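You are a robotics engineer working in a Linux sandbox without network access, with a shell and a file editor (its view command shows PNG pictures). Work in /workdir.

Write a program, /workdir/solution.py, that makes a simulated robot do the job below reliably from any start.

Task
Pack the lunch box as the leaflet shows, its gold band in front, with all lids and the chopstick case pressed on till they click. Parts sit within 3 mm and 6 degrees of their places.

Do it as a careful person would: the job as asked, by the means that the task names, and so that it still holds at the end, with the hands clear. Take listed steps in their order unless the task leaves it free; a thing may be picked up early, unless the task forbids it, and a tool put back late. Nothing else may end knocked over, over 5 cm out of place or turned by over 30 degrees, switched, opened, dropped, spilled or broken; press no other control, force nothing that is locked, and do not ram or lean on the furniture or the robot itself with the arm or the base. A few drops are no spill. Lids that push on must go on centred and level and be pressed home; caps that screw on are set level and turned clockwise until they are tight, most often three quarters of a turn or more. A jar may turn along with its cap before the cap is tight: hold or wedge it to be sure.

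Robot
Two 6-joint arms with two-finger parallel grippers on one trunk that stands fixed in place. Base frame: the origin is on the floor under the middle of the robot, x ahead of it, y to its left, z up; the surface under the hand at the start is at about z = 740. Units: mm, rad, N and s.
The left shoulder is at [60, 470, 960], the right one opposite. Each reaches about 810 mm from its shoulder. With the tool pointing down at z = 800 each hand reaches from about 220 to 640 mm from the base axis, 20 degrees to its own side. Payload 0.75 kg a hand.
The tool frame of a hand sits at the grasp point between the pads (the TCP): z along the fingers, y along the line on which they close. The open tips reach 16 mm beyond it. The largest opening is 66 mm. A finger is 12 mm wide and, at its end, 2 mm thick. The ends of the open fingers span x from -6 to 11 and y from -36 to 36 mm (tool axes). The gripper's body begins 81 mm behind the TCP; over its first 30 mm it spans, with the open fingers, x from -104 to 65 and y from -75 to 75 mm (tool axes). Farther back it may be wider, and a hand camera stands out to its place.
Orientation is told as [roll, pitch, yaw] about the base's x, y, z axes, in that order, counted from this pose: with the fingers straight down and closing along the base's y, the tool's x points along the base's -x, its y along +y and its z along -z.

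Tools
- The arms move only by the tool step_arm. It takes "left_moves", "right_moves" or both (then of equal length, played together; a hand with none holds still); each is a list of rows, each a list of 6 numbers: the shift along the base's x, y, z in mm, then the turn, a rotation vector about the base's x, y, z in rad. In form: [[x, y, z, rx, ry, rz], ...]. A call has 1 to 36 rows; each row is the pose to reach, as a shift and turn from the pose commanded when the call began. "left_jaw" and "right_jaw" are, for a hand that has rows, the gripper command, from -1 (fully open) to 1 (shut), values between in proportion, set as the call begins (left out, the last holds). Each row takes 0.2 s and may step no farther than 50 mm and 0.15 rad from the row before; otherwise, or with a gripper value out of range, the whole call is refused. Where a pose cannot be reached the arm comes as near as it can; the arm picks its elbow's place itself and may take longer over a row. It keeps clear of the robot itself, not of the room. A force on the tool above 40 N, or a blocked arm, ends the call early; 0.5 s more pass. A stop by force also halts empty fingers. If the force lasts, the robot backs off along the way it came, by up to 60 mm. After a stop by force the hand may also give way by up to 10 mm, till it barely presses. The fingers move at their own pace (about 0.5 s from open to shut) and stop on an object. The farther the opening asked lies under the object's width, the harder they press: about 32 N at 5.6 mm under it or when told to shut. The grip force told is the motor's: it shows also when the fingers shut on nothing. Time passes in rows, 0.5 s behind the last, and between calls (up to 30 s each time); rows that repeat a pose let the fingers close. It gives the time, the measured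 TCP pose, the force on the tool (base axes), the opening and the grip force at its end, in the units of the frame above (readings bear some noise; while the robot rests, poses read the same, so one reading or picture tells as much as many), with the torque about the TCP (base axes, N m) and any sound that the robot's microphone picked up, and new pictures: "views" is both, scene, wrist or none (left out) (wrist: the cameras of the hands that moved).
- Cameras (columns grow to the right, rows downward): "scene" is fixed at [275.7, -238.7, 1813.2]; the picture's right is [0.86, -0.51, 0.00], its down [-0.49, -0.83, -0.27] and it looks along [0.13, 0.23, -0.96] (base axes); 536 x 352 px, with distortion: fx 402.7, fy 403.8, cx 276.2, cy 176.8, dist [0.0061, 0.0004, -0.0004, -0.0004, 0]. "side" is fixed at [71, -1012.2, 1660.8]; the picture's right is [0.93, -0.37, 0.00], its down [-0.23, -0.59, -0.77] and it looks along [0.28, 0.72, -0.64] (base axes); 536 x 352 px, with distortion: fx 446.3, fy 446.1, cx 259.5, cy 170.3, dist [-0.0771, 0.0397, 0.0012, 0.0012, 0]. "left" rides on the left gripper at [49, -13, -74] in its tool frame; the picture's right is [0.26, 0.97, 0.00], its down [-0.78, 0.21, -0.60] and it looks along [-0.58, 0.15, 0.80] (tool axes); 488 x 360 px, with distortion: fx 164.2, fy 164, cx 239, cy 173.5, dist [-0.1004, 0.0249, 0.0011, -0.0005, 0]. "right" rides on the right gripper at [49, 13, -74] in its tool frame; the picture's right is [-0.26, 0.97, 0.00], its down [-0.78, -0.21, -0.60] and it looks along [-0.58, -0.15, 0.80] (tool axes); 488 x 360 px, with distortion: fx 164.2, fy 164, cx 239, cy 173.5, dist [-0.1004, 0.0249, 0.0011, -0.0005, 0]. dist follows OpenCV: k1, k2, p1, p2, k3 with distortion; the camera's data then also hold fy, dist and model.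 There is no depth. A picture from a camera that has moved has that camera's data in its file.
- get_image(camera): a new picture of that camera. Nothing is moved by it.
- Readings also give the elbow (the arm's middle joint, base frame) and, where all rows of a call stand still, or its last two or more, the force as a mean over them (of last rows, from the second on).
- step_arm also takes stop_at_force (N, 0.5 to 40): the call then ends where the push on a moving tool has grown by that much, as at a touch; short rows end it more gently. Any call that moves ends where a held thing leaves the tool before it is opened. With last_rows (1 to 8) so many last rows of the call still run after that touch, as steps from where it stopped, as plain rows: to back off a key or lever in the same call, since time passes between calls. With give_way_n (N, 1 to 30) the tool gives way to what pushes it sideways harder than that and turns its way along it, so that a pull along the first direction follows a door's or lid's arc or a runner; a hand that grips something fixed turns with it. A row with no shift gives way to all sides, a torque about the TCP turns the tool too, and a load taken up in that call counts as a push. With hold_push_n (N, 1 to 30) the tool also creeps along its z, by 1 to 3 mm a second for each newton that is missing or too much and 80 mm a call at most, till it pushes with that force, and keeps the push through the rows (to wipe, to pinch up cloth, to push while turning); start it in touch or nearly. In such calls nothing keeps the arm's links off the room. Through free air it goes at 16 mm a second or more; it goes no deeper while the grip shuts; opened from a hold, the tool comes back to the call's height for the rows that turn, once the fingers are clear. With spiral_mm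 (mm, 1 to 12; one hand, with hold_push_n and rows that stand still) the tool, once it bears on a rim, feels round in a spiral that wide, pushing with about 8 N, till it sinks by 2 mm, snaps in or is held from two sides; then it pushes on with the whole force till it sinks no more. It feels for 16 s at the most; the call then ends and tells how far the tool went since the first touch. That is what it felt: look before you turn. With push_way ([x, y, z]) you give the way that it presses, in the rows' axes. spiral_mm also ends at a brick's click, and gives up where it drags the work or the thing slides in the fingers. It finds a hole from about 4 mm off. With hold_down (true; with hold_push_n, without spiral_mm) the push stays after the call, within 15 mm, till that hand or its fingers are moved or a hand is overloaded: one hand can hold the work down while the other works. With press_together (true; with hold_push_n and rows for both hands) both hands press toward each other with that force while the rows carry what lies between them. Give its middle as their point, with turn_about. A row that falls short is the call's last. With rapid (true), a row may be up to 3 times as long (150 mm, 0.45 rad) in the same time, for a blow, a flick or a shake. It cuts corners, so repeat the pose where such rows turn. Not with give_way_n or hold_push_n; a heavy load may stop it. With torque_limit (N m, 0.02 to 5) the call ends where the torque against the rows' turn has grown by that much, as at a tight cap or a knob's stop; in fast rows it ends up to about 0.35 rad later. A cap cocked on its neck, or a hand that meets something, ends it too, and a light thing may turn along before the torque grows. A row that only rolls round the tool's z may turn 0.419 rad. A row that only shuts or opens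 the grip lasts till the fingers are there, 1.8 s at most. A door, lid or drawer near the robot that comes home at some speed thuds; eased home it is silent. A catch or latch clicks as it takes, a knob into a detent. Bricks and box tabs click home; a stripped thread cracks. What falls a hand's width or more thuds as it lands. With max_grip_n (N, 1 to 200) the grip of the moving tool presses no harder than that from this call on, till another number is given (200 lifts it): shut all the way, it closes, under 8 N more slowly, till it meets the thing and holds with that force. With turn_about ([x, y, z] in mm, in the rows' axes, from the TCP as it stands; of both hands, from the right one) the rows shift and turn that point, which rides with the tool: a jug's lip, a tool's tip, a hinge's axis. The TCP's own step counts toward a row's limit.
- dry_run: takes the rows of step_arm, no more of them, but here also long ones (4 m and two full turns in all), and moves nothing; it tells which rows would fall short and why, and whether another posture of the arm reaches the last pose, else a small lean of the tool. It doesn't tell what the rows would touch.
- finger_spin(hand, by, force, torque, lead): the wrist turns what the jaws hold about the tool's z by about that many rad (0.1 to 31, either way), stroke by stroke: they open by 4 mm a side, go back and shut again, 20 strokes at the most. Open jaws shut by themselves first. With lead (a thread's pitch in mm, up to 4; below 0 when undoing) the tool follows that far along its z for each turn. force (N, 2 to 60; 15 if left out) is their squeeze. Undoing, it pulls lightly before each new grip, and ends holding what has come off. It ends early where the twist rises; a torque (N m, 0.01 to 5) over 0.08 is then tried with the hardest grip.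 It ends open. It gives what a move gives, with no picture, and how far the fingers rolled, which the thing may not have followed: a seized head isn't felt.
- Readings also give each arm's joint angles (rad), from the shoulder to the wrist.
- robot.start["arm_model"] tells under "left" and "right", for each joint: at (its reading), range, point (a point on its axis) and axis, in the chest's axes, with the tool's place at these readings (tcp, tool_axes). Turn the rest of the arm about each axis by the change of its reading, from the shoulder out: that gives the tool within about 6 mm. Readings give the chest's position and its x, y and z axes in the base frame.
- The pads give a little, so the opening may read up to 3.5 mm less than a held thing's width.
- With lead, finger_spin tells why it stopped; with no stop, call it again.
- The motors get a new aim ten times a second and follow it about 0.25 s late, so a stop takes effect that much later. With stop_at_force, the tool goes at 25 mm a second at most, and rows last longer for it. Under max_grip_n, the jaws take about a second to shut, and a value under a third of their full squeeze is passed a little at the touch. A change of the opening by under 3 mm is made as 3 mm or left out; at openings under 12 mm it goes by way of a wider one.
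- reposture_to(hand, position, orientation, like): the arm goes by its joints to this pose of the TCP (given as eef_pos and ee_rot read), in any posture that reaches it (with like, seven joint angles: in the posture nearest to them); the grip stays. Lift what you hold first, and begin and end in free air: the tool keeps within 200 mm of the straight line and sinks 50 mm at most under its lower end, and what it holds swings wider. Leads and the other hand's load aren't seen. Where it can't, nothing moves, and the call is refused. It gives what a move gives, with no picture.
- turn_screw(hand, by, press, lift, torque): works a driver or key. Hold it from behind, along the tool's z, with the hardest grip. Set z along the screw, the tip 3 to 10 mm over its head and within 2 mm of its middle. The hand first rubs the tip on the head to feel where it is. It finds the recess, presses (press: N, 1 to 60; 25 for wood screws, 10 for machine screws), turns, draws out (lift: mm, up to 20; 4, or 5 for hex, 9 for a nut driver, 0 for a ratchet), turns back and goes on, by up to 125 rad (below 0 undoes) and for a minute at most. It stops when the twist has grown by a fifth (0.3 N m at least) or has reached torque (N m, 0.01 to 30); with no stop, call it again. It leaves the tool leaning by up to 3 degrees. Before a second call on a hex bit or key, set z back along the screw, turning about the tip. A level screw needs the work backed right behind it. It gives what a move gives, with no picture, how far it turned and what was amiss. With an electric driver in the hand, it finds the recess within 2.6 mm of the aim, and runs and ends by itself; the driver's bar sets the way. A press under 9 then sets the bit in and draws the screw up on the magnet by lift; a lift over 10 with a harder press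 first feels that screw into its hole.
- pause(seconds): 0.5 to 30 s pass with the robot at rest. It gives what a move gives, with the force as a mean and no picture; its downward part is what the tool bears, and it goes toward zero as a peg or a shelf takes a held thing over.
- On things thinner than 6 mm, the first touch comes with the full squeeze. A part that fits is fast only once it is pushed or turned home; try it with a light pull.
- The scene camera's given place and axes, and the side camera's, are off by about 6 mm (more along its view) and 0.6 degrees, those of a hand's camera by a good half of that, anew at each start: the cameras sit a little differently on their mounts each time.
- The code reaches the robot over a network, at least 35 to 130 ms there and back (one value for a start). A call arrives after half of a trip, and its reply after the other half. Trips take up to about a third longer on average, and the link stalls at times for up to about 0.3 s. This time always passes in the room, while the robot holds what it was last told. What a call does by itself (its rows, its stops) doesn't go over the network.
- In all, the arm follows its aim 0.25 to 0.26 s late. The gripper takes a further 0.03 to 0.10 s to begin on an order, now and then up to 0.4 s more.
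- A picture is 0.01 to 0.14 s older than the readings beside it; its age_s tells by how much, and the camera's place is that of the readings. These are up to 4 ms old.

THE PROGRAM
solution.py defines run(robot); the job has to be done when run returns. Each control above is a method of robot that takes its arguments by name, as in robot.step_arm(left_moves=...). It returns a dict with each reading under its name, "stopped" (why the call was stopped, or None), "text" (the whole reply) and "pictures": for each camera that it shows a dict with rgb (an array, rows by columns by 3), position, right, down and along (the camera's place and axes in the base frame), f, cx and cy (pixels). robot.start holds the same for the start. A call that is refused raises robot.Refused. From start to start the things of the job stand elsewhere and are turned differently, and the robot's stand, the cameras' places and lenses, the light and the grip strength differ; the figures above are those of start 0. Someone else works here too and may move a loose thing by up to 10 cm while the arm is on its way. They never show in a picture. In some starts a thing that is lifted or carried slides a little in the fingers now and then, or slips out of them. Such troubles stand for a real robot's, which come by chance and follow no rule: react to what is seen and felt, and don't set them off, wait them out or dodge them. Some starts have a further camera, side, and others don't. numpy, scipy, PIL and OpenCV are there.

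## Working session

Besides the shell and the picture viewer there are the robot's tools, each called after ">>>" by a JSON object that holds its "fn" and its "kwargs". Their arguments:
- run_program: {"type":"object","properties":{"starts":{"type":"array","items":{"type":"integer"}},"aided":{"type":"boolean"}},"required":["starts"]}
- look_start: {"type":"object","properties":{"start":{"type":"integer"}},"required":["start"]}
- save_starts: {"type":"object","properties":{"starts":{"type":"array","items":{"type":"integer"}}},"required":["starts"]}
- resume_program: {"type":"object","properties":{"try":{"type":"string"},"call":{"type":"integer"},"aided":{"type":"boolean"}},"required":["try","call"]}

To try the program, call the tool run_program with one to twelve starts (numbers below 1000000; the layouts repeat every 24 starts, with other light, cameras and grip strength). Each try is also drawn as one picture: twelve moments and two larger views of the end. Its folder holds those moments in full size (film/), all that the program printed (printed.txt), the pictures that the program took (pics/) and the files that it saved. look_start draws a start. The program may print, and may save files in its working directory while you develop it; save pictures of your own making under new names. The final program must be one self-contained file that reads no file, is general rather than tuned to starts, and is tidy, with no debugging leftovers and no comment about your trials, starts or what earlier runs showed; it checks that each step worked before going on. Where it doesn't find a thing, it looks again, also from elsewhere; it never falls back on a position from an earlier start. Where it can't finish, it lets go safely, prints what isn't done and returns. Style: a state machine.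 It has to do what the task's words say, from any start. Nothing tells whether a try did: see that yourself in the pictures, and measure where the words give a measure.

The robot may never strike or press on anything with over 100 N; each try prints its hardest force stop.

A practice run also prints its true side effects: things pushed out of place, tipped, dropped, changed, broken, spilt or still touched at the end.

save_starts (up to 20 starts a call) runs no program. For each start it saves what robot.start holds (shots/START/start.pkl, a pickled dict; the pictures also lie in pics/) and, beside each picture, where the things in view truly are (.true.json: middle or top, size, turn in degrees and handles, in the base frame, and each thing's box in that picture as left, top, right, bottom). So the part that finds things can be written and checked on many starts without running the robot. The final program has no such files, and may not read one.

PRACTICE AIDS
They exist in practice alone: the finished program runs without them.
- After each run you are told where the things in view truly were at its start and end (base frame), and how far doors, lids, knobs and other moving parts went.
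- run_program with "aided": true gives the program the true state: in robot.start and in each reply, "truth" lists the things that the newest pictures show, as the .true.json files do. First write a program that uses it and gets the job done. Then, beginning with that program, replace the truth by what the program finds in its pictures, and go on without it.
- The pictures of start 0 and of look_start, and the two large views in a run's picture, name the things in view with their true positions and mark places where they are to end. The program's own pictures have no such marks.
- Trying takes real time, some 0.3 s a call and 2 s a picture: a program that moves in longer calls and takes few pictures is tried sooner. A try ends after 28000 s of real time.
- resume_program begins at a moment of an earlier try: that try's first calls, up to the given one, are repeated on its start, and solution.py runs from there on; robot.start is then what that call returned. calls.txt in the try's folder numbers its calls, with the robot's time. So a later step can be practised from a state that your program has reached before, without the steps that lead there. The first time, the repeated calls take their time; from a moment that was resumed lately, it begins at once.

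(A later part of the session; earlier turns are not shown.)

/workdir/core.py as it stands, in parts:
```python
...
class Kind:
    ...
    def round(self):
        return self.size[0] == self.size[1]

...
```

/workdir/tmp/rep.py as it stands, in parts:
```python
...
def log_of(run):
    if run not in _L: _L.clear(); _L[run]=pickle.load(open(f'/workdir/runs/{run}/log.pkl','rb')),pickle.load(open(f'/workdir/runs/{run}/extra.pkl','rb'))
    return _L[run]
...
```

>>> {"fn": "run_program", "kwargs": {"starts": [216,217,218,219,220,221,222,223,300,301,302,303], "aided": true}}

```text
start 216: the program ran to its end; ended at 1997 s after 1229 calls; force stops 0; side effects: none; picture: runs/051_start216/film.png
truly, at the start (base frame, mm): lunch box middle [584.0, -17.0, 767.0], turned -100.0 degrees; long divider middle [622.0, 242.0, 767.0], turned -97.0 degrees; short divider middle [575.0, 248.0, 767.0], turned -97.0 degrees; small croquette middle [383.0, 315.0, 757.0], turned -86.0 degrees; small croquette middle [463.0, 321.0, 757.0], turned -86.0 degrees; chicken bite middle [388.0, 247.0, 760.0], turned -86.0 degrees; chicken bite middle [468.0, 252.0, 760.0], turned -86.0 degrees; rice roll slice middle [393.0, 180.0, 755.0], turned -86.0 degrees; rice roll slice middle [472.0, 185.0, 755.0], turned -86.0 degrees; kimchi cup middle [367.0, 88.0, 754.0], turned -178.0 degrees; kimchi cup middle [402.0, 16.0, 754.0], turned 44.0 degrees; cup lid middle [421.0, -73.0, 745.0], turned -17.0 degrees; cup lid middle [346.0, -79.0, 745.0], turned -79.0 degrees; lunch box lid middle [601.0, -294.0, 757.0], turned -90.0 degrees; chopstick case middle [433.0, -329.0, 749.0], turned -97.0 degrees; steel food tray middle [428.0, 250.0, 745.0], turned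 -86.0 degrees
truly, at the end (base frame, mm): lunch box middle [383.0, -6.0, 767.0], turned -91.0 degrees; long divider middle [384.0, -6.0, 767.0], turned -91.0 degrees; short divider middle [384.0, -7.0, 767.0], turned -1.0 degrees; small croquette middle [427.0, 74.0, 757.0], turned -92.0 degrees; small croquette middle [425.0, 22.0, 757.0], turned -91.0 degrees; chicken bite middle [426.0, -38.0, 760.0], turned -91.0 degrees; chicken bite middle [425.0, -89.0, 760.0], turned -91.0 degrees; rice roll slice middle [342.0, 26.0, 755.0], turned -92.0 degrees; rice roll slice middle [344.0, 77.0, 755.0], turned -91.0 degrees; kimchi cup middle [341.0, -37.0, 758.0], turned -178.0 degrees; kimchi cup middle [340.0, -87.0, 758.0], turned 76.0 degrees; cup lid middle [340.0, -87.0, 771.0], turned 29.0 degrees; cup lid middle [341.0, -37.0, 771.0], turned -17.0 degrees; lunch box lid middle [383.0, -6.0, 804.0], turned -91.0 degrees; chopstick case middle [383.0, -6.0, 824.0], turned -91.0 degrees; steel food tray middle [428.0, 250.0, 745.0], turned -86.0 degrees
truly, parts that move: pizza box left lid wing turns from 90 (shut) to 0 (open) degrees: 0 at the start, 0 to 0 on the way, 0 at the end; pizza box lid flap turns from 90 (shut) to 0 (open) degrees: 0 at the start, 0 to 0 on the way, 0 at the end

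start 217: the program ran to its end; ended at 1972 s after 1205 calls; force stops 0; side effects: none; picture: runs/051_start217/film.png
truly, at the start (base frame, mm): lunch box middle [557.0, -67.0, 767.0], turned -85.0 degrees; long divider middle [630.0, 204.0, 767.0], turned -88.0 degrees; short divider middle [582.0, 202.0, 767.0], turned -88.0 degrees; small croquette middle [405.0, 267.0, 757.0], turned -88.0 degrees; small croquette middle [485.0, 269.0, 757.0], turned -88.0 degrees; chicken bite middle [408.0, 198.0, 760.0], turned -88.0 degrees; chicken bite middle [488.0, 200.0, 760.0], turned -88.0 degrees; rice roll slice middle [410.0, 131.0, 755.0], turned -88.0 degrees; rice roll slice middle [490.0, 133.0, 755.0], turned -88.0 degrees; kimchi cup middle [402.0, 34.0, 754.0], turned 53.0 degrees; kimchi cup middle [392.0, -64.0, 754.0], turned 96.0 degrees; cup lid middle [349.0, -150.0, 745.0], turned -177.0 degrees; cup lid middle [405.0, -224.0, 745.0], turned -94.0 degrees; lunch box lid middle [631.0, -357.0, 757.0], turned -68.0 degrees; chopstick case middle [430.0, -382.0, 749.0], turned 71.0 degrees; steel food tray middle [448.0, 200.0, 745.0], turned -88.0 degrees
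truly, at the end (base frame, mm): lunch box middle [375.0, -36.0, 767.0], turned -91.0 degrees; long divider middle [376.0, -36.0, 767.0], turned -91.0 degrees; short divider middle [375.0, -36.0, 767.0], turned -1.0 degrees; small croquette middle [418.0, 46.0, 757.0], turned -90.0 degrees; small croquette middle [418.0, -7.0, 757.0], turned -90.0 degrees; chicken bite middle [416.0, -118.0, 760.0], turned -90.0 degrees; chicken bite middle [417.0, -66.0, 760.0], turned -91.0 degrees; rice roll slice middle [334.0, -4.0, 755.0], turned -91.0 degrees; rice roll slice middle [334.0, 46.0, 755.0], turned -91.0 degrees; kimchi cup middle [334.0, -66.0, 758.0], turned 83.0 degrees; kimchi cup middle [331.0, -115.0, 758.0], turned 124.0 degrees; cup lid middle [331.0, -115.0, 771.0], turned -135.0 degrees; cup lid middle [334.0, -66.0, 771.0], turned -46.0 degrees; lunch box lid middle [375.0, -36.0, 804.0], turned 89.0 degrees; chopstick case middle [375.0, -36.0, 824.0], turned 89.0 degrees; steel food tray middle [447.0, 200.0, 745.0], turned -88.0 degrees
truly, parts that move: pizza box left lid wing turns from 90 (shut) to 0 (open) degrees: 0 at the start, 0 to 0 on the way, 0 at the end; pizza box lid flap turns from 90 (shut) to 0 (open) degrees: 0 at the start, 0 to 0 on the way, 0 at the end

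start 218: the program ran to its end; ended at 1801 s after 1137 calls; force stops 0; side effects: none; picture: runs/051_start218/film.png
truly, at the start (base frame, mm): lunch box middle [484.0, -141.0, 767.0], turned -84.0 degrees; long divider middle [604.0, 158.0, 767.0], turned -59.0 degrees; short divider middle [563.0, 134.0, 767.0], turned -59.0 degrees; small croquette middle [342.0, 232.0, 757.0], turned -98.0 degrees; small croquette middle [422.0, 220.0, 757.0], turned -98.0 degrees; chicken bite middle [333.0, 163.0, 760.0], turned -98.0 degrees; chicken bite middle [412.0, 151.0, 760.0], turned -98.0 degrees; rice roll slice middle [323.0, 97.0, 755.0], turned -98.0 degrees; rice roll slice middle [402.0, 85.0, 755.0], turned -98.0 degrees; kimchi cup middle [658.0, -227.0, 754.0], turned 131.0 degrees; kimchi cup middle [262.0, -293.0, 754.0], turned 54.0 degrees; cup lid middle [314.0, -133.0, 745.0], turned -92.0 degrees; cup lid middle [338.0, -242.0, 745.0], turned -86.0 degrees; lunch box lid middle [529.0, -423.0, 757.0], turned -98.0 degrees; chopstick case middle [342.0, -416.0, 749.0], turned -90.0 degrees; steel food tray middle [373.0, 158.0, 745.0], turned -98.0 degrees
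truly, at the end (base frame, mm): lunch box middle [335.0, -73.0, 767.0], turned -97.0 degrees; long divider middle [334.0, -73.0, 767.0], turned -97.0 degrees; short divider middle [334.0, -73.0, 767.0], turned -7.0 degrees; small croquette middle [381.0, -49.0, 757.0], turned -98.0 degrees; small croquette middle [386.0, 2.0, 757.0], turned -98.0 degrees; chicken bite middle [366.0, -159.0, 760.0], turned -101.0 degrees; chicken bite middle [372.0, -108.0, 760.0], turned -100.0 degrees; rice roll slice middle [304.0, 13.0, 755.0], turned -98.0 degrees; rice roll slice middle [297.0, -38.0, 755.0], turned -99.0 degrees; kimchi cup middle [288.0, -97.0, 758.0], turned -155.0 degrees; kimchi cup middle [283.0, -149.0, 758.0], turned 143.0 degrees; cup lid middle [288.0, -97.0, 771.0], turned -41.0 degrees; cup lid middle [284.0, -148.0, 772.0], turned -10.0 degrees; lunch box lid middle [335.0, -73.0, 804.0], turned -97.0 degrees; chopstick case middle [335.0, -73.0, 824.0], turned -98.0 degrees; steel food tray middle [373.0, 158.0, 745.0], turned -98.0 degrees
truly, parts that move: pizza box lid flap turns from 90 (shut) to 0 (open) degrees: 0 at the start, 0 to 0 on the way, 0 at the end

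start 219: the program ran to its end; ended at 1886 s after 1190 calls; force stops 0; side effects: none; picture: runs/051_start219/film.png
truly, at the start (base frame, mm): lunch box middle [487.0, 63.0, 767.0], turned -86.0 degrees; long divider middle [559.0, 327.0, 767.0], turned -87.0 degrees; short divider middle [511.0, 324.0, 767.0], turned -87.0 degrees; small croquette middle [285.0, 426.0, 757.0], turned -86.0 degrees; small croquette middle [365.0, 432.0, 757.0], turned -86.0 degrees; chicken bite middle [291.0, 357.0, 760.0], turned -86.0 degrees; chicken bite middle [371.0, 363.0, 760.0], turned -86.0 degrees; rice roll slice middle [296.0, 290.0, 755.0], turned -86.0 degrees; rice roll slice middle [376.0, 296.0, 755.0], turned -86.0 degrees; kimchi cup middle [227.0, 99.0, 754.0], turned -82.0 degrees; kimchi cup middle [337.0, 78.0, 754.0], turned -17.0 degrees; cup lid middle [310.0, -2.0, 745.0], turned 139.0 degrees; cup lid middle [288.0, -74.0, 745.0], turned -90.0 degrees; lunch box lid middle [505.0, -210.0, 757.0], turned -96.0 degrees; chopstick case middle [278.0, -210.0, 749.0], turned -105.0 degrees; steel food tray middle [331.0, 361.0, 745.0], turned -86.0 degrees
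truly, at the end (base frame, mm): lunch box middle [296.0, 27.0, 767.0], turned -90.0 degrees; long divider middle [297.0, 27.0, 767.0], turned -90.0 degrees; short divider middle [296.0, 27.0, 767.0], turned 0.0 degrees; small croquette middle [338.0, 55.0, 757.0], turned -91.0 degrees; small croquette middle [338.0, 108.0, 757.0], turned -90.0 degrees; chicken bite middle [338.0, -55.0, 760.0], turned -92.0 degrees; chicken bite middle [339.0, -4.0, 760.0], turned -88.0 degrees; rice roll slice middle [254.0, 56.0, 755.0], turned -91.0 degrees; rice roll slice middle [255.0, 108.0, 755.0], turned -90.0 degrees; kimchi cup middle [253.0, -55.0, 758.0], turned 38.0 degrees; kimchi cup middle [253.0, -3.0, 758.0], turned 12.0 degrees; cup lid middle [253.0, -3.0, 771.0], turned 155.0 degrees; cup lid middle [253.0, -55.0, 771.0], turned -16.0 degrees; lunch box lid middle [296.0, 27.0, 804.0], turned -90.0 degrees; chopstick case middle [296.0, 27.0, 824.0], turned -90.0 degrees; steel food tray middle [331.0, 361.0, 745.0], turned -86.0 degrees
truly, parts that move: pizza box left lid wing turns from 90 (shut) to 0 (open) degrees: 0 at the start, 0 to 0 on the way, 0 at the end; pizza box lid flap turns from 90 (shut) to 0 (open) degrees: 0 at the start, 0 to 0 on the way, 0 at the end; pizza box right lid wing turns from 90 (shut) to 0 (open) degrees: 0 at the start, 0 to 0 on the way, 0 at the end

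start 220: the program ran to its end; ended at 2055 s after 1219 calls; force stops 0; side effects: none; picture: runs/051_start220/film.png
truly, at the start (base frame, mm): lunch box middle [497.0, -26.0, 767.0], turned -84.0 degrees; long divider middle [623.0, 255.0, 767.0], turned -94.0 degrees; short divider middle [575.0, 258.0, 767.0], turned -94.0 degrees; small croquette middle [346.0, 319.0, 757.0], turned -87.0 degrees; small croquette middle [426.0, 323.0, 757.0], turned -87.0 degrees; chicken bite middle [350.0, 250.0, 760.0], turned -87.0 degrees; chicken bite middle [430.0, 254.0, 760.0], turned -87.0 degrees; rice roll slice middle [354.0, 183.0, 755.0], turned -87.0 degrees; rice roll slice middle [434.0, 187.0, 755.0], turned -87.0 degrees; kimchi cup middle [320.0, 85.0, 754.0], turned -47.0 degrees; kimchi cup middle [299.0, -277.0, 754.0], turned 59.0 degrees; cup lid middle [317.0, -51.0, 745.0], turned 74.0 degrees; cup lid middle [315.0, -194.0, 745.0], turned -100.0 degrees; lunch box lid middle [514.0, -308.0, 757.0], turned -97.0 degrees; chopstick case middle [370.0, -336.0, 749.0], turned -86.0 degrees; steel food tray middle [390.0, 253.0, 745.0], turned -87.0 degrees
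truly, at the end (base frame, mm): lunch box middle [329.0, 19.0, 767.0], turned -90.0 degrees; long divider middle [329.0, 19.0, 767.0], turned -90.0 degrees; short divider middle [329.0, 18.0, 767.0], turned 0.0 degrees; small croquette middle [370.0, 48.0, 757.0], turned -91.0 degrees; small croquette middle [371.0, 100.0, 757.0], turned -90.0 degrees; chicken bite middle [371.0, -63.0, 760.0], turned -89.0 degrees; chicken bite middle [372.0, -12.0, 760.0], turned -90.0 degrees; rice roll slice middle [286.0, 100.0, 755.0], turned -90.0 degrees; rice roll slice middle [287.0, 48.0, 755.0], turned -90.0 degrees; kimchi cup middle [287.0, -12.0, 758.0], turned -15.0 degrees; kimchi cup middle [287.0, -62.0, 758.0], turned 151.0 degrees; cup lid middle [287.0, -12.0, 771.0], turned 72.0 degrees; cup lid middle [286.0, -62.0, 772.0], turned -24.0 degrees; lunch box lid middle [329.0, 19.0, 804.0], turned -90.0 degrees; chopstick case middle [329.0, 19.0, 824.0], turned -90.0 degrees; steel food tray middle [390.0, 253.0, 745.0], turned -87.0 degrees
truly, parts that move: pizza box left lid wing turns from 90 (shut) to 0 (open) degrees: 0 at the start, 0 to 0 on the way, 0 at the end; pizza box lid flap turns from 90 (shut) to 0 (open) degrees: 0 at the start, 0 to 0 on the way, 0 at the end

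start 221: the program ran to its end; ended at 1934 s after 1151 calls; force stops 0; side effects: none; picture: runs/051_start221/film.png
truly, at the start (base frame, mm): lunch box middle [448.0, -130.0, 767.0], turned -90.0 degrees; long divider middle [580.0, 155.0, 767.0], turned -92.0 degrees; short divider middle [532.0, 157.0, 767.0], turned -92.0 degrees; small croquette middle [310.0, 182.0, 757.0], turned -92.0 degrees; small croquette middle [390.0, 180.0, 757.0], turned -92.0 degrees; chicken bite middle [309.0, 113.0, 760.0], turned -92.0 degrees; chicken bite middle [389.0, 111.0, 760.0], turned -92.0 degrees; rice roll slice middle [307.0, 46.0, 755.0], turned -92.0 degrees; rice roll slice middle [387.0, 44.0, 755.0], turned -92.0 degrees; kimchi cup middle [297.0, -106.0, 754.0], turned 132.0 degrees; kimchi cup middle [265.0, -364.0, 754.0], turned 58.0 degrees; cup lid middle [256.0, -182.0, 745.0], turned -78.0 degrees; cup lid middle [263.0, -292.0, 745.0], turned -78.0 degrees; lunch box lid middle [479.0, -360.0, 757.0], turned 1.0 degrees; chopstick case middle [333.0, -425.0, 749.0], turned -90.0 degrees; steel food tray middle [349.0, 113.0, 745.0], turned -92.0 degrees
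truly, at the end (base frame, mm): lunch box middle [297.0, -95.0, 767.0], turned -90.0 degrees; long divider middle [296.0, -94.0, 767.0], turned -90.0 degrees; short divider middle [297.0, -95.0, 767.0], turned 0.0 degrees; small croquette middle [338.0, -64.0, 757.0], turned -90.0 degrees; small croquette middle [338.0, -13.0, 757.0], turned -90.0 degrees; chicken bite middle [339.0, -176.0, 760.0], turned -92.0 degrees; chicken bite middle [339.0, -125.0, 760.0], turned -90.0 degrees; rice roll slice middle [254.0, -65.0, 755.0], turned -90.0 degrees; rice roll slice middle [254.0, -14.0, 755.0], turned -90.0 degrees; kimchi cup middle [255.0, -124.0, 758.0], turned -153.0 degrees; kimchi cup middle [255.0, -176.0, 758.0], turned 160.0 degrees; cup lid middle [255.0, -124.0, 771.0], turned 12.0 degrees; cup lid middle [255.0, -176.0, 771.0], turned 11.0 degrees; lunch box lid middle [297.0, -95.0, 804.0], turned 90.0 degrees; chopstick case middle [297.0, -95.0, 824.0], turned -90.0 degrees; pizza box lid flap middle [408.0, -580.0, 741.0], turned to 0.0 degrees (shut 90.0, open 0.0)
truly, parts that move: pizza box lid flap turns from 90 (shut) to 0 (open) degrees: 0 at the start, 0 to 0 on the way, 0 at the end

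start 222: the program ran to its end; ended at 2014 s after 1245 calls; force stops 0; side effects: none; picture: runs/051_start222/film.png
truly, at the start (base frame, mm): lunch box middle [590.0, -92.0, 767.0], turned -95.0 degrees; long divider middle [653.0, 161.0, 767.0], turned -101.0 degrees; short divider middle [606.0, 170.0, 767.0], turned -101.0 degrees; small croquette middle [388.0, 241.0, 757.0], turned -82.0 degrees; small croquette middle [467.0, 252.0, 757.0], turned -82.0 degrees; chicken bite middle [398.0, 172.0, 760.0], turned -82.0 degrees; chicken bite middle [477.0, 184.0, 760.0], turned -82.0 degrees; rice roll slice middle [407.0, 106.0, 755.0], turned -82.0 degrees; rice roll slice middle [487.0, 117.0, 755.0], turned -82.0 degrees; kimchi cup middle [449.0, 9.0, 754.0], turned -152.0 degrees; kimchi cup middle [437.0, -60.0, 754.0], turned 172.0 degrees; cup lid middle [422.0, -147.0, 745.0], turned -91.0 degrees; cup lid middle [412.0, -242.0, 745.0], turned -87.0 degrees; lunch box lid middle [566.0, -370.0, 757.0], turned -90.0 degrees; chopstick case middle [385.0, -382.0, 749.0], turned -65.0 degrees; steel food tray middle [437.0, 179.0, 745.0], turned -82.0 degrees
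truly, at the end (base frame, mm): lunch box middle [380.0, -68.0, 767.0], turned -91.0 degrees; long divider middle [379.0, -67.0, 767.0], turned -91.0 degrees; short divider middle [380.0, -67.0, 767.0], turned 0.0 degrees; small croquette middle [422.0, 13.0, 757.0], turned -90.0 degrees; small croquette middle [423.0, -38.0, 757.0], turned -90.0 degrees; chicken bite middle [421.0, -150.0, 760.0], turned -92.0 degrees; chicken bite middle [422.0, -98.0, 760.0], turned -90.0 degrees; rice roll slice middle [339.0, -36.0, 755.0], turned -91.0 degrees; rice roll slice middle [339.0, 14.0, 755.0], turned -90.0 degrees; kimchi cup middle [337.0, -149.0, 758.0], turned -109.0 degrees; kimchi cup middle [338.0, -98.0, 758.0], turned -144.0 degrees; cup lid middle [338.0, -98.0, 771.0], turned -15.0 degrees; cup lid middle [338.0, -148.0, 772.0], turned -28.0 degrees; lunch box lid middle [380.0, -68.0, 804.0], turned -91.0 degrees; chopstick case middle [380.0, -68.0, 824.0], turned 90.0 degrees; pizza box left lid wing middle [412.0, -627.0, 741.0], turned to 0.0 degrees (shut 90.0, open 0.0)
truly, parts that move: pizza box left lid wing turns from 90 (shut) to 0 (open) degrees: 0 at the start, 0 to 0 on the way, 0 at the end; pizza box lid flap turns from 90 (shut) to 0 (open) degrees: 0 at the start, 0 to 0 on the way, 0 at the end

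start 223: the program ran to its end; ended at 1806 s after 1145 calls; force stops 0; side effects: none; picture: runs/051_start223/film.png
truly, at the start (base frame, mm): lunch box middle [462.0, -33.0, 767.0], turned -92.0 degrees; long divider middle [529.0, 234.0, 767.0], turned -95.0 degrees; short divider middle [481.0, 238.0, 767.0], turned -95.0 degrees; small croquette middle [306.0, 300.0, 757.0], turned -99.0 degrees; small croquette middle [385.0, 287.0, 757.0], turned -99.0 degrees; chicken bite middle [295.0, 232.0, 760.0], turned -99.0 degrees; chicken bite middle [374.0, 219.0, 760.0], turned -99.0 degrees; rice roll slice middle [284.0, 166.0, 755.0], turned -99.0 degrees; rice roll slice middle [363.0, 153.0, 755.0], turned -99.0 degrees; kimchi cup middle [259.0, -22.0, 754.0], turned -60.0 degrees; kimchi cup middle [297.0, 53.0, 754.0], turned 122.0 degrees; cup lid middle [254.0, -103.0, 745.0], turned -56.0 degrees; cup lid middle [330.0, -170.0, 745.0], turned -173.0 degrees; lunch box lid middle [465.0, -289.0, 757.0], turned -90.0 degrees; chopstick case middle [286.0, -327.0, 749.0], turned -75.0 degrees; steel food tray middle [335.0, 226.0, 745.0], turned -99.0 degrees
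truly, at the end (base frame, mm): lunch box middle [291.0, -14.0, 767.0], turned -96.0 degrees; long divider middle [292.0, -14.0, 767.0], turned -96.0 degrees; short divider middle [291.0, -15.0, 767.0], turned -6.0 degrees; small croquette middle [336.0, 11.0, 757.0], turned -97.0 degrees; small croquette middle [341.0, 62.0, 757.0], turned -97.0 degrees; chicken bite middle [324.0, -100.0, 760.0], turned -95.0 degrees; chicken bite middle [330.0, -49.0, 760.0], turned -96.0 degrees; rice roll slice middle [258.0, 71.0, 755.0], turned -97.0 degrees; rice roll slice middle [253.0, 21.0, 755.0], turned -96.0 degrees; kimchi cup middle [247.0, -39.0, 758.0], turned -7.0 degrees; kimchi cup middle [240.0, -89.0, 758.0], turned 153.0 degrees; cup lid middle [247.0, -39.0, 771.0], turned 49.0 degrees; cup lid middle [240.0, -89.0, 771.0], turned -117.0 degrees; lunch box lid middle [291.0, -14.0, 804.0], turned -96.0 degrees; chopstick case middle [291.0, -14.0, 824.0], turned -96.0 degrees; pizza box lid flap middle [408.0, -480.0, 741.0], turned to 0.0 degrees (shut 90.0, open 0.0)
truly, parts that move: pizza box lid flap turns from 90 (shut) to 0 (open) degrees: 0 at the start, 0 to 0 on the way, 0 at the end

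start 300: the program ran to its end; ended at 1831 s after 1140 calls; force stops 0; side effects: none; picture: runs/051_start300/film.png
truly, at the start (base frame, mm): lunch box middle [514.0, -86.0, 767.0], turned -90.0 degrees; long divider middle [669.0, 179.0, 767.0], turned -90.0 degrees; short divider middle [621.0, 180.0, 767.0], turned -90.0 degrees; small croquette middle [379.0, 234.0, 757.0], turned -83.0 degrees; small croquette middle [458.0, 243.0, 757.0], turned -83.0 degrees; chicken bite middle [388.0, 165.0, 760.0], turned -83.0 degrees; chicken bite middle [467.0, 175.0, 760.0], turned -83.0 degrees; rice roll slice middle [396.0, 99.0, 755.0], turned -83.0 degrees; rice roll slice middle [476.0, 108.0, 755.0], turned -83.0 degrees; kimchi cup middle [375.0, -31.0, 754.0], turned 129.0 degrees; kimchi cup middle [344.0, -315.0, 754.0], turned -126.0 degrees; cup lid middle [373.0, -124.0, 745.0], turned -89.0 degrees; cup lid middle [347.0, -215.0, 745.0], turned -73.0 degrees; lunch box lid middle [564.0, -347.0, 757.0], turned -94.0 degrees; chopstick case middle [431.0, -370.0, 749.0], turned -93.0 degrees; steel food tray middle [428.0, 171.0, 745.0], turned -83.0 degrees
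truly, at the end (base frame, mm): lunch box middle [376.0, -75.0, 767.0], turned -91.0 degrees; long divider middle [376.0, -75.0, 767.0], turned -92.0 degrees; short divider middle [376.0, -75.0, 767.0], turned -2.0 degrees; small croquette middle [419.0, 5.0, 757.0], turned -92.0 degrees; small croquette middle [419.0, -47.0, 757.0], turned -92.0 degrees; chicken bite middle [417.0, -107.0, 760.0], turned -93.0 degrees; chicken bite middle [415.0, -158.0, 760.0], turned -91.0 degrees; rice roll slice middle [335.0, -42.0, 755.0], turned -92.0 degrees; rice roll slice middle [335.0, 8.0, 755.0], turned -92.0 degrees; kimchi cup middle [333.0, -105.0, 758.0], turned 157.0 degrees; kimchi cup middle [332.0, -155.0, 758.0], turned -49.0 degrees; cup lid middle [333.0, -105.0, 771.0], turned -44.0 degrees; cup lid middle [332.0, -155.0, 771.0], turned 13.0 degrees; lunch box lid middle [376.0, -75.0, 804.0], turned -92.0 degrees; chopstick case middle [376.0, -75.0, 824.0], turned -92.0 degrees; pizza box left lid wing middle [412.0, -627.0, 741.0], turned to 0.0 degrees (shut 90.0, open 0.0)
truly, parts that move: pizza box left lid wing turns from 90 (shut) to 0 (open) degrees: 0 at the start, 0 to 0 on the way, 0 at the end; pizza box lid flap turns from 90 (shut) to 0 (open) degrees: 0 at the start, 0 to 0 on the way, 0 at the end

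start 301: the program ran to its end; ended at 1881 s after 1190 calls; force stops 0; side effects: none; picture: runs/051_start301/film.png
truly, at the start (base frame, mm): lunch box middle [470.0, 73.0, 767.0], turned -83.0 degrees; long divider middle [564.0, 338.0, 767.0], turned -87.0 degrees; short divider middle [516.0, 336.0, 767.0], turned -87.0 degrees; small croquette middle [308.0, 409.0, 757.0], turned -101.0 degrees; small croquette middle [387.0, 393.0, 757.0], turned -101.0 degrees; chicken bite middle [295.0, 341.0, 760.0], turned -101.0 degrees; chicken bite middle [373.0, 325.0, 760.0], turned -101.0 degrees; rice roll slice middle [282.0, 275.0, 755.0], turned -101.0 degrees; rice roll slice middle [360.0, 260.0, 755.0], turned -101.0 degrees; kimchi cup middle [313.0, 103.0, 754.0], turned 123.0 degrees; kimchi cup middle [226.0, 52.0, 754.0], turned 98.0 degrees; cup lid middle [315.0, 21.0, 745.0], turned -104.0 degrees; cup lid middle [254.0, -90.0, 745.0], turned -86.0 degrees; lunch box lid middle [485.0, -224.0, 757.0], turned 83.0 degrees; chopstick case middle [283.0, -248.0, 749.0], turned -124.0 degrees; steel food tray middle [334.0, 334.0, 745.0], turned -101.0 degrees
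truly, at the end (base frame, mm): lunch box middle [299.0, 28.0, 767.0], turned -89.0 degrees; long divider middle [299.0, 28.0, 767.0], turned -89.0 degrees; short divider middle [299.0, 27.0, 767.0], turned 1.0 degrees; small croquette middle [339.0, 111.0, 757.0], turned -90.0 degrees; small croquette middle [340.0, 59.0, 757.0], turned -89.0 degrees; chicken bite middle [341.0, -2.0, 760.0], turned -89.0 degrees; chicken bite middle [342.0, -53.0, 760.0], turned -90.0 degrees; rice roll slice middle [256.0, 108.0, 755.0], turned -90.0 degrees; rice roll slice middle [257.0, 58.0, 755.0], turned -90.0 degrees; kimchi cup middle [256.0, -4.0, 758.0], turned 155.0 degrees; kimchi cup middle [257.0, -54.0, 758.0], turned -154.0 degrees; cup lid middle [256.0, -4.0, 771.0], turned -47.0 degrees; cup lid middle [257.0, -54.0, 771.0], turned 8.0 degrees; lunch box lid middle [299.0, 28.0, 804.0], turned 91.0 degrees; chopstick case middle [299.0, 28.0, 824.0], turned -89.0 degrees; steel food tray middle [334.0, 334.0, 745.0], turned -101.0 degrees
truly, parts that move: pizza box left lid wing turns from 90 (shut) to 0 (open) degrees: 0 at the start, 0 to 0 on the way, 0 at the end; pizza box lid flap turns from 90 (shut) to 0 (open) degrees: 0 at the start, 0 to 0 on the way, 0 at the end

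start 302: the program ran to its end; ended at 1892 s after 1187 calls; force stops 0; side effects: none; picture: runs/051_start302/film.png
truly, at the start (base frame, mm): lunch box middle [436.0, 22.0, 767.0], turned -86.0 degrees; long divider middle [538.0, 286.0, 767.0], turned -86.0 degrees; short divider middle [490.0, 283.0, 767.0], turned -86.0 degrees; small croquette middle [316.0, 353.0, 757.0], turned -98.0 degrees; small croquette middle [395.0, 341.0, 757.0], turned -98.0 degrees; chicken bite middle [307.0, 284.0, 760.0], turned -98.0 degrees; chicken bite middle [386.0, 272.0, 760.0], turned -98.0 degrees; rice roll slice middle [297.0, 218.0, 755.0], turned -98.0 degrees; rice roll slice middle [376.0, 206.0, 755.0], turned -98.0 degrees; kimchi cup middle [288.0, 125.0, 754.0], turned 90.0 degrees; kimchi cup middle [224.0, 97.0, 754.0], turned -167.0 degrees; cup lid middle [274.0, 20.0, 745.0], turned -71.0 degrees; cup lid middle [287.0, -108.0, 745.0], turned 94.0 degrees; lunch box lid middle [545.0, -258.0, 757.0], turned -94.0 degrees; chopstick case middle [412.0, -278.0, 749.0], turned -94.0 degrees; steel food tray middle [346.0, 279.0, 745.0], turned -98.0 degrees
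truly, at the end (base frame, mm): lunch box middle [305.0, 28.0, 767.0], turned -88.0 degrees; long divider middle [306.0, 28.0, 767.0], turned -88.0 degrees; short divider middle [306.0, 28.0, 767.0], turned 2.0 degrees; small croquette middle [345.0, 111.0, 757.0], turned -89.0 degrees; small croquette middle [346.0, 59.0, 757.0], turned -88.0 degrees; chicken bite middle [349.0, 0.0, 760.0], turned -90.0 degrees; chicken bite middle [351.0, -53.0, 760.0], turned -89.0 degrees; rice roll slice middle [260.0, 108.0, 755.0], turned -88.0 degrees; rice roll slice middle [262.0, 57.0, 755.0], turned -88.0 degrees; kimchi cup middle [264.0, -3.0, 758.0], turned 102.0 degrees; kimchi cup middle [267.0, -57.0, 758.0], turned -28.0 degrees; cup lid middle [264.0, -3.0, 771.0], turned 20.0 degrees; cup lid middle [267.0, -57.0, 771.0], turned 171.0 degrees; lunch box lid middle [305.0, 28.0, 804.0], turned -88.0 degrees; chopstick case middle [305.0, 28.0, 824.0], turned -88.0 degrees; steel food tray middle [346.0, 279.0, 745.0], turned -98.0 degrees
truly, parts that move: pizza box left lid wing turns from 90 (shut) to 0 (open) degrees: 0 at the start, 0 to 0 on the way, 0 at the end; pizza box lid flap turns from 90 (shut) to 0 (open) degrees: 0 at the start, 0 to 0 on the way, 0 at the end; pizza box right lid wing turns from 90 (shut) to 0 (open) degrees: 0 at the start, 0 to 0 on the way, 0 at the end

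start 303: the program ran to its end; ended at 2650 s after 1538 calls; force stops 0; side effects: none; picture: runs/051_start303/film.png
truly, at the start (base frame, mm): lunch box middle [448.0, -80.0, 767.0], turned -90.0 degrees; long divider middle [535.0, 184.0, 767.0], turned -87.0 degrees; short divider middle [487.0, 182.0, 767.0], turned -87.0 degrees; small croquette middle [300.0, 230.0, 757.0], turned -88.0 degrees; small croquette middle [380.0, 232.0, 757.0], turned -88.0 degrees; chicken bite middle [303.0, 161.0, 760.0], turned -88.0 degrees; chicken bite middle [383.0, 163.0, 760.0], turned -88.0 degrees; rice roll slice middle [306.0, 94.0, 755.0], turned -88.0 degrees; rice roll slice middle [386.0, 96.0, 755.0], turned -88.0 degrees; kimchi cup middle [247.0, -334.0, 754.0], turned 101.0 degrees; kimchi cup middle [278.0, -19.0, 754.0], turned 65.0 degrees; cup lid middle [251.0, -126.0, 745.0], turned -111.0 degrees; cup lid middle [252.0, -227.0, 745.0], turned -58.0 degrees; lunch box lid middle [475.0, -363.0, 757.0], turned -88.0 degrees; chopstick case middle [337.0, -357.0, 749.0], turned -90.0 degrees; steel food tray middle [343.0, 163.0, 745.0], turned -88.0 degrees
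truly, at the end (base frame, mm): lunch box middle [302.0, -73.0, 767.0], turned -91.0 degrees; long divider middle [302.0, -73.0, 767.0], turned -91.0 degrees; short divider middle [302.0, -74.0, 767.0], turned -1.0 degrees; small croquette middle [346.0, -43.0, 757.0], turned -91.0 degrees; small croquette middle [346.0, 7.0, 757.0], turned -91.0 degrees; chicken bite middle [344.0, -155.0, 760.0], turned -91.0 degrees; chicken bite middle [345.0, -104.0, 760.0], turned -92.0 degrees; rice roll slice middle [262.0, 9.0, 755.0], turned -91.0 degrees; rice roll slice middle [261.0, -42.0, 755.0], turned -92.0 degrees; kimchi cup middle [260.0, -102.0, 758.0], turned -170.0 degrees; kimchi cup middle [259.0, -155.0, 758.0], turned -57.0 degrees; cup lid middle [259.0, -155.0, 771.0], turned -25.0 degrees; cup lid middle [260.0, -101.0, 772.0], turned 11.0 degrees; lunch box lid middle [302.0, -73.0, 804.0], turned -91.0 degrees; chopstick case middle [302.0, -73.0, 824.0], turned -91.0 degrees; pizza box lid flap middle [408.0, -530.0, 741.0], turned to 0.0 degrees (shut 90.0, open 0.0)
truly, parts that move: pizza box lid flap turns from 90 (shut) to 0 (open) degrees: 0 at the start, 0 to 0 on the way, 0 at the end; pizza box right lid wing turns from 90 (shut) to 0 (open) degrees: 0 at the start, 0 to 0 on the way, 0 at the end
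```

```bash
cd /workdir/tmp; python sm.py $(cd ../runs; ls -d 051_*) | grep -v "STATE shift\|off its place" | cut -c1-200; python - <<'E'
from rep import *
for s in (218,220,222,303):
    run=f'051_start{s}'; L,X=log_of(run); print('==',s); last=None
    for i,(n,k,r) in enumerate(L):
        if r.get('heard'): print(i,'heard',r['heard'],end='; ')
    print()
    seen={}
    for i,(n,k,r) in enumerate(L):
        q=sorted((t['centre'],t['tilt'],t['foot_top_z']) for t in r.get('truth') or [] if t['name']=='cup lid' and 769<t['centre'][2]<774)
        for t in q:
            key=round(t[0][1]/25)
            if seen.get(key)!=t: seen[key]=t; print(i,t,end=' ')
    print()
E
```

```text
== 051_start216
chick 1.4/0 | chick 1.5/0 | chops 0.0/0 | croqu 0.8/-1 | croqu 1.9/0 | cup 0.7z26 | cup 1.5z26 | kimch 0.7z4 | kimch 1.5z4 | long 1.0/0 | lunch 0.0/0 | rice 1.0/-1 | rice 2.0/0 | short 1.4/0
== 051_start217
[159 317s] STATE search_goal kimchi cup
chick 0.3/1 | chick 1.3/0 | chops 0.0/0 | croqu 0.8/1 | croqu 1.4/1 | cup 1.8z26 | cup 1.8z26 | kimch 1.8z4 | kimch 1.8z4 | long 1.0/0 | lunch 0.0/0 | rice 0.3/0 | rice 1.0/0 | short 0.0/0
== 051_start218
chick 1.0/-4 | chick 1.3/-3 | chops 0.0/-1 | croqu 1.1/-1 | croqu 1.2/-1 | cup 1.1z27 | cup 1.8z26 | kimch 0.3z4 | kimch 1.8z4 | long 1.0/0 | lunch 0.0/0 | rice 0.5/-2 | rice 1.0/-1 | short 1.0/0
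== 051_start219
chick 0.6/-2 | chick 0.9/2 | chops 0.0/0 | croqu 0.6/0 | croqu 2.5/-1 | cup 0.9z26 | cup 0.9z26 | kimch 0.9z4 | kimch 0.9z4 | long 1.0/0 | lunch 0.0/0 | rice 1.3/0 | rice 1.5/-1 | short 0.0/0
== 051_start220
[547 976s] STOPPED stopped in row 11 (left hand): the held thing left the tool; the commanded pose is now the measured one
[547 976s] STATE recover chicken bite
[553 984s] STATE search_part chicken bite
[553 984s] STATE search_fallen chicken bite
[668 1188s] STATE search_fallen chicken bite
chick 0.6/1 | chick 0.9/0 | chops 0.0/0 | croqu 0.6/0 | croqu 2.0/-1 | cup 0.6z26 | cup 0.9z27 | kimch 0.6z4 | kimch 0.6z4 | long 0.0/0 | lunch 0.0/0 | rice 0.9/0 | rice 1.5/0 | short 1.0/0
== 051_start221
[335 625s] STATE recover short divider
[335 625s] STATE try_again short divider
[547 975s] STATE search_goal chicken bite
[844 1475s] STATE search_part kimchi cup
chick 0.6/-2 | chick 0.6/0 | chops 0.0/0 | croqu 1.3/0 | croqu 1.3/0 | cup 0.6z26 | cup 1.5z26 | kimch 0.6z4 | kimch 1.5z4 | long 1.4/0 | lunch 0.0/0 | rice 0.9/0 | rice 0.9/0 | short 0.0/0
== 051_start222
chick 0.3/-1 | chick 1.3/1 | chops 0.0/1 | croqu 0.3/1 | croqu 1.7/1 | cup 0.8z26 | cup 1.8z27 | kimch 0.7z4 | kimch 0.8z4 | long 1.4/0 | lunch 0.0/0 | rice 0.3/1 | rice 1.0/0 | short 1.0/1
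== 051_start223
[109 214s] STATE search_part kimchi cup
chick 0.3/0 | chick 0.7/1 | chops 0.0/0 | croqu 0.8/-1 | croqu 0.9/-1 | cup 1.5z26 | cup 1.7z26 | kimch 1.5z4 | kimch 1.7z4 | long 1.0/0 | lunch 0.0/0 | rice 0.7/-1 | rice 0.9/0 | short 1.0/0
== 051_start300
chick 1.0/-2 | chick 2.0/0 | chops 0.0/-1 | croqu 1.0/-1 | croqu 1.8/-1 | cup 0.3z26 | cup 0.8z26 | kimch 0.3z4 | kimch 0.8z4 | long 0.0/-1 | lunch 0.0/-1 | rice 0.8/-1 | rice 1.9/-1 | short 0.0/-1
== 051_start301
[184 334s] STATE search_part cup lid
chick 0.7/-1 | chick 0.8/0 | chops 0.0/0 | croqu 0.7/0 | croqu 1.1/-1 | cup 1.2z26 | cup 1.5z26 | kimch 1.2z4 | kimch 1.5z4 | long 0.0/0 | lunch 0.0/0 | rice 0.8/-1 | rice 1.0/-1 | short 1.0/0
== 051_start302
[472 810s] STATE search_part croquette
[583 988s] STOPPED stopped in row 6 (left hand): the held thing left the tool; the commanded pose is now the measured one
[583 988s] STATE recover chicken bite
[589 998s] STATE search_part chicken bite
[589 998s] STATE search_fallen chicken bite
chick 1.2/-2 | chick 1.4/-1 | chops 0.0/0 | croqu 0.6/-1 | croqu 1.0/0 | cup 1.0z26 | cup 2.5z26 | kimch 1.0z4 | kimch 2.5z4 | long 1.0/0 | lunch 0.0/0 | rice 0.1/0 | rice 0.3/0 | short 1.0/0
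== 051_start303
[786 1328s] STOPPED stopped in row 8 (right hand): the held thing left the tool; the commanded pose is now the measured one
[786 1328s] STATE recover kimchi cup
[792 1336s] STATE search_part kimchi cup
[792 1336s] STATE search_fallen kimchi cup
[1104 1970s] STATE search_fallen kimchi cup
[1152 2061s] STATE search_part kimchi cup
[1158 2070s] STATE search_part kimchi cup
chick 1.2/0 | chick 1.3/-1 | chops 0.0/0 | croqu 0.8/0 | croqu 1.2/0 | cup 1.4z26 | cup 1.9z27 | kimch 1.1z4 | kimch 1.4z4 | long 0.0/0 | lunch 0.0/0 | rice 0.7/-1 | rice 0.9/0 | short 1.0/0
== 218
889 heard snap; 935 heard snap; 1068 heard snap; 1127 heard snap; 
856 ([290.0, -94.0, 773.0], 2, [767.0, 779.0]) 857 ([290.0, -94.0, 773.0], 1, [767.0, 778.0]) 858 ([290.0, -94.0, 772.0], 1, [767.0, 778.0]) 860 ([290.0, -95.0, 772.0], 1, [767.0, 778.0]) 861 ([290.0, -96.0, 773.0], 1, [767.0, 778.0]) 862 ([291.0, -95.0, 772.0], 0, [767.0, 778.0]) 884 ([290.0, -96.0, 772.0], 0, [767.0, 778.0]) 887 ([290.0, -96.0, 772.0], 1, [766.0, 778.0]) 888 ([290.0, -96.0, 772.0], 2, [765.0, 778.0]) 889 ([290.0, -95.0, 771.0], 1, [765.0, 777.0]) 890 ([290.0, -95.0, 771.0], 0, [766.0, 776.0]) 929 ([284.0, -145.0, 773.0], 0, [767.0, 778.0]) 930 ([285.0, -145.0, 772.0], 1, [767.0, 778.0]) 931 ([284.0, -145.0, 772.0], 1, [767.0, 778.0]) 932 ([284.0, -145.0, 772.0], 0, [767.0, 778.0]) 935 ([285.0, -145.0, 772.0], 0, [767.0, 778.0]) 958 ([284.0, -145.0, 772.0], 1, [767.0, 778.0]) 959 ([284.0, -145.0, 772.0], 0, [767.0, 778.0]) 963 ([284.0, -145.0, 772.0], 1, [767.0, 778.0]) 966 ([283.0, -146.0, 772.0], 1, [767.0, 778.0]) 969 ([283.0, -146.0, 772.0], 0, [767.0, 778.0]) 987 ([282.0, -146.0, 772.0], 0, [767.0, 778.0]) 989 ([282.0, -146.0, 772.0], 1, [767.0, 778.0]) 991 ([283.0, -146.0, 773.0], 1, [767.0, 778.0]) 992 ([283.0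, -147.0, 773.0], 1, [767.0, 778.0]) 993 ([284.0, -147.0, 773.0], 1, [767.0, 778.0]) 994 ([286.0, -147.0, 772.0], 0, [767.0, 778.0]) 1054 ([290.0, -96.0, 771.0], 0, [766.0, 776.0]) 1055 ([290.0, -95.0, 771.0], 0, [766.0, 776.0]) 1059 ([285.0, -147.0, 772.0], 0, [767.0, 778.0]) 1068 ([290.0, -96.0, 771.0], 0, [766.0, 776.0]) 1069 ([284.0, -148.0, 773.0], 0, [767.0, 778.0]) 1069 ([288.0, -96.0, 771.0], 0, [766.0, 777.0]) 1070 ([284.0, -148.0, 772.0], 0, [767.0, 778.0]) 1070 ([288.0, -96.0, 771.0], 0, [766.0, 776.0]) 1128 ([284.0, -148.0, 773.0], 0, [767.0, 778.0]) 1128 ([288.0, -97.0, 771.0], 0, [766.0, 777.0]) 1129 ([284.0, -148.0, 772.0], 0, [767.0, 778.0]) 1129 ([288.0, -97.0, 771.0], 0, [766.0, 776.0]) 
== 220
993 heard snap; 1044 heard snap; 1151 heard snap; 1209 heard snap; 
941 ([448.0, -384.0, 773.0], 0, [768.0, 779.0]) 964 ([287.0, -23.0, 773.0], 1, [768.0, 779.0]) 965 ([287.0, -23.0, 772.0], 0, [767.0, 778.0]) 967 ([288.0, -22.0, 772.0], 1, [767.0, 778.0]) 968 ([288.0, -22.0, 772.0], 0, [767.0, 778.0]) 984 ([288.0, -21.0, 772.0], 0, [767.0, 778.0]) 985 ([288.0, -21.0, 772.0], 0, [767.0, 777.0]) 986 ([287.0, -22.0, 772.0], 0, [767.0, 778.0]) 987 ([287.0, -22.0, 772.0], 0, [767.0, 777.0]) 991 ([287.0, -22.0, 772.0], 0, [766.0, 777.0]) 993 ([287.0, -22.0, 771.0], 0, [766.0, 776.0]) 1038 ([285.0, -72.0, 773.0], 2, [767.0, 779.0]) 1039 ([285.0, -72.0, 772.0], 0, [767.0, 778.0]) 1041 ([285.0, -71.0, 772.0], 0, [767.0, 778.0]) 1043 ([285.0, -72.0, 772.0], 0, [767.0, 778.0]) 1060 ([285.0, -72.0, 772.0], 0, [767.0, 777.0]) 1061 ([285.0, -72.0, 772.0], 0, [767.0, 778.0]) 1062 ([285.0, -71.0, 772.0], 0, [767.0, 778.0]) 1064 ([285.0, -71.0, 772.0], 0, [767.0, 777.0]) 1066 ([286.0, -71.0, 772.0], 0, [767.0, 777.0]) 1070 ([286.0, -71.0, 772.0], 1, [767.0, 778.0]) 1071 ([286.0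, -72.0, 772.0], 0, [767.0, 778.0]) 1072 ([286.0, -72.0, 772.0], 0, [767.0, 777.0]) 1074 ([286.0, -72.0, 772.0], 0, [767.0, 778.0]) 1110 ([287.0, -64.0, 772.0], 0, [767.0, 778.0]) 1110 ([287.0, -14.0, 771.0], 0, [766.0, 776.0]) 1152 ([287.0, -12.0, 772.0], 0, [767.0, 778.0]) 1153 ([286.0, -63.0, 772.0], 0, [767.0, 778.0]) 1153 ([286.0, -13.0, 771.0], 0, [766.0, 776.0]) 1196 ([286.0, -62.0, 772.0], 0, [767.0, 778.0]) 1196 ([286.0, -12.0, 771.0], 0, [766.0, 776.0]) 1211 ([287.0, -12.0, 771.0], 0, [766.0, 776.0]) 
== 222
997 heard snap; 1049 heard snap; 1172 heard snap; 1235 heard snap; 
964 ([338.0, -96.0, 773.0], 1, [768.0, 779.0]) 965 ([339.0, -96.0, 772.0], 1, [767.0, 778.0]) 966 ([339.0, -96.0, 772.0], 0, [767.0, 778.0]) 989 ([338.0, -96.0, 772.0], 0, [767.0, 778.0]) 991 ([338.0, -97.0, 772.0], 0, [767.0, 778.0]) 992 ([338.0, -97.0, 772.0], 0, [767.0, 777.0]) 997 ([338.0, -97.0, 771.0], 0, [766.0, 776.0]) 1045 ([337.0, -149.0, 773.0], 2, [767.0, 779.0]) 1046 ([337.0, -149.0, 772.0], 0, [767.0, 778.0]) 1047 ([337.0, -148.0, 772.0], 0, [767.0, 778.0]) 1049 ([338.0, -148.0, 772.0], 0, [767.0, 778.0]) 1064 ([338.0, -148.0, 772.0], 1, [767.0, 778.0]) 1065 ([338.0, -147.0, 772.0], 1, [767.0, 778.0]) 1066 ([339.0, -147.0, 772.0], 1, [767.0, 778.0]) 1067 ([340.0, -146.0, 772.0], 1, [767.0, 778.0]) 1068 ([340.0, -146.0, 772.0], 0, [767.0, 777.0]) 1069 ([340.0, -146.0, 772.0], 0, [767.0, 778.0]) 1072 ([340.0, -146.0, 772.0], 0, [767.0, 777.0]) 1073 ([340.0, -146.0, 772.0], 0, [767.0, 778.0]) 1074 ([340.0, -147.0, 772.0], 0, [767.0, 777.0]) 1075 ([339.0, -147.0, 772.0], 0, [767.0, 778.0]) 1077 ([339.0, -147.0, 772.0], 0, [767.0, 777.0]) 1079 ([339.0, -147.0, 772.0], 0, [767.0, 778.0]) 1098 ([339.0, -148.0, 772.0], 0, [767.0, 778.0]) 1102 ([339.0, -147.0, 772.0], 0, [767.0, 778.0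]) 1105 ([338.0, -147.0, 772.0], 0, [767.0, 778.0]) 1173 ([338.0, -97.0, 771.0], 0, [766.0, 777.0]) 1174 ([338.0, -97.0, 771.0], 0, [766.0, 776.0]) 1236 ([338.0, -148.0, 773.0], 0, [767.0, 778.0]) 1236 ([338.0, -98.0, 771.0], 0, [766.0, 777.0]) 1237 ([338.0, -148.0, 772.0], 0, [767.0, 778.0]) 1237 ([338.0, -98.0, 771.0], 0, [766.0, 776.0]) 
== 303
1246 heard snap; 1379 heard snap; 1471 heard snap; 1528 heard snap; 
1241 ([259.0, -102.0, 772.0], 1, [767.0, 778.0]) 1242 ([260.0, -102.0, 772.0], 0, [767.0, 778.0]) 1244 ([260.0, -101.0, 772.0], 0, [767.0, 778.0]) 1246 ([260.0, -102.0, 772.0], 0, [767.0, 778.0]) 1259 ([260.0, -101.0, 773.0], 1, [767.0, 779.0]) 1260 ([261.0, -100.0, 773.0], 2, [766.0, 779.0]) 1261 ([261.0, -100.0, 772.0], 1, [766.0, 778.0]) 1262 ([261.0, -99.0, 772.0], 1, [767.0, 778.0]) 1263 ([261.0, -99.0, 772.0], 1, [766.0, 778.0]) 1264 ([261.0, -98.0, 772.0], 0, [767.0, 778.0]) 1267 ([261.0, -98.0, 772.0], 0, [767.0, 777.0]) 1269 ([261.0, -99.0, 772.0], 0, [767.0, 777.0]) 1272 ([260.0, -99.0, 772.0], 0, [767.0, 778.0]) 1273 ([260.0, -99.0, 772.0], 0, [767.0, 777.0]) 1275 ([260.0, -100.0, 772.0], 0, [767.0, 778.0]) 1295 ([260.0, -98.0, 772.0], 0, [767.0, 778.0]) 1296 ([259.0, -100.0, 773.0], 0, [767.0, 778.0]) 1297 ([260.0, -102.0, 773.0], 1, [767.0, 779.0]) 1299 ([260.0, -102.0, 772.0], 0, [767.0, 778.0]) 1300 ([260.0, -101.0, 773.0], 1, [767.0, 778.0]) 1302 ([260.0, -101.0, 772.0], 0, [767.0, 778.0]) 1350 ([259.0, -155.0, 773.0], 2, [767.0, 779.0]) 1352 ([259.0, -154.0, 773.0], 1, [767.0, 779.0]) 1353 ([260.0, -155.0, 772.0], 0, [767.0, 778.0]) 1373 ([260.0, -154.0, 772.0], 0, [767.0, 778.0]) 1374 ([260.0, -154.0, 772.0], 0, [767.0, 777.0]) 1375 ([260.0, -155.0, 772.0], 0, [767.0, 777.0]) 1378 ([260.0, -156.0, 772.0], 1, [766.0, 777.0]) 1379 ([260.0, -155.0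, 771.0], 0, [766.0, 776.0]) 1380 ([260.0, -156.0, 771.0], 0, [766.0, 776.0]) 1399 ([258.0, -156.0, 771.0], 0, [766.0, 776.0]) 1401 ([259.0, -156.0, 771.0], 0, [766.0, 777.0]) 1402 ([259.0, -156.0, 771.0], 0, [766.0, 776.0]) 1403 ([259.0, -155.0, 771.0], 0, [766.0, 776.0]) 1472 ([259.0, -155.0, 771.0], 0, [766.0, 777.0]) 1473 ([259.0, -155.0, 771.0], 0, [766.0, 776.0]) 
```

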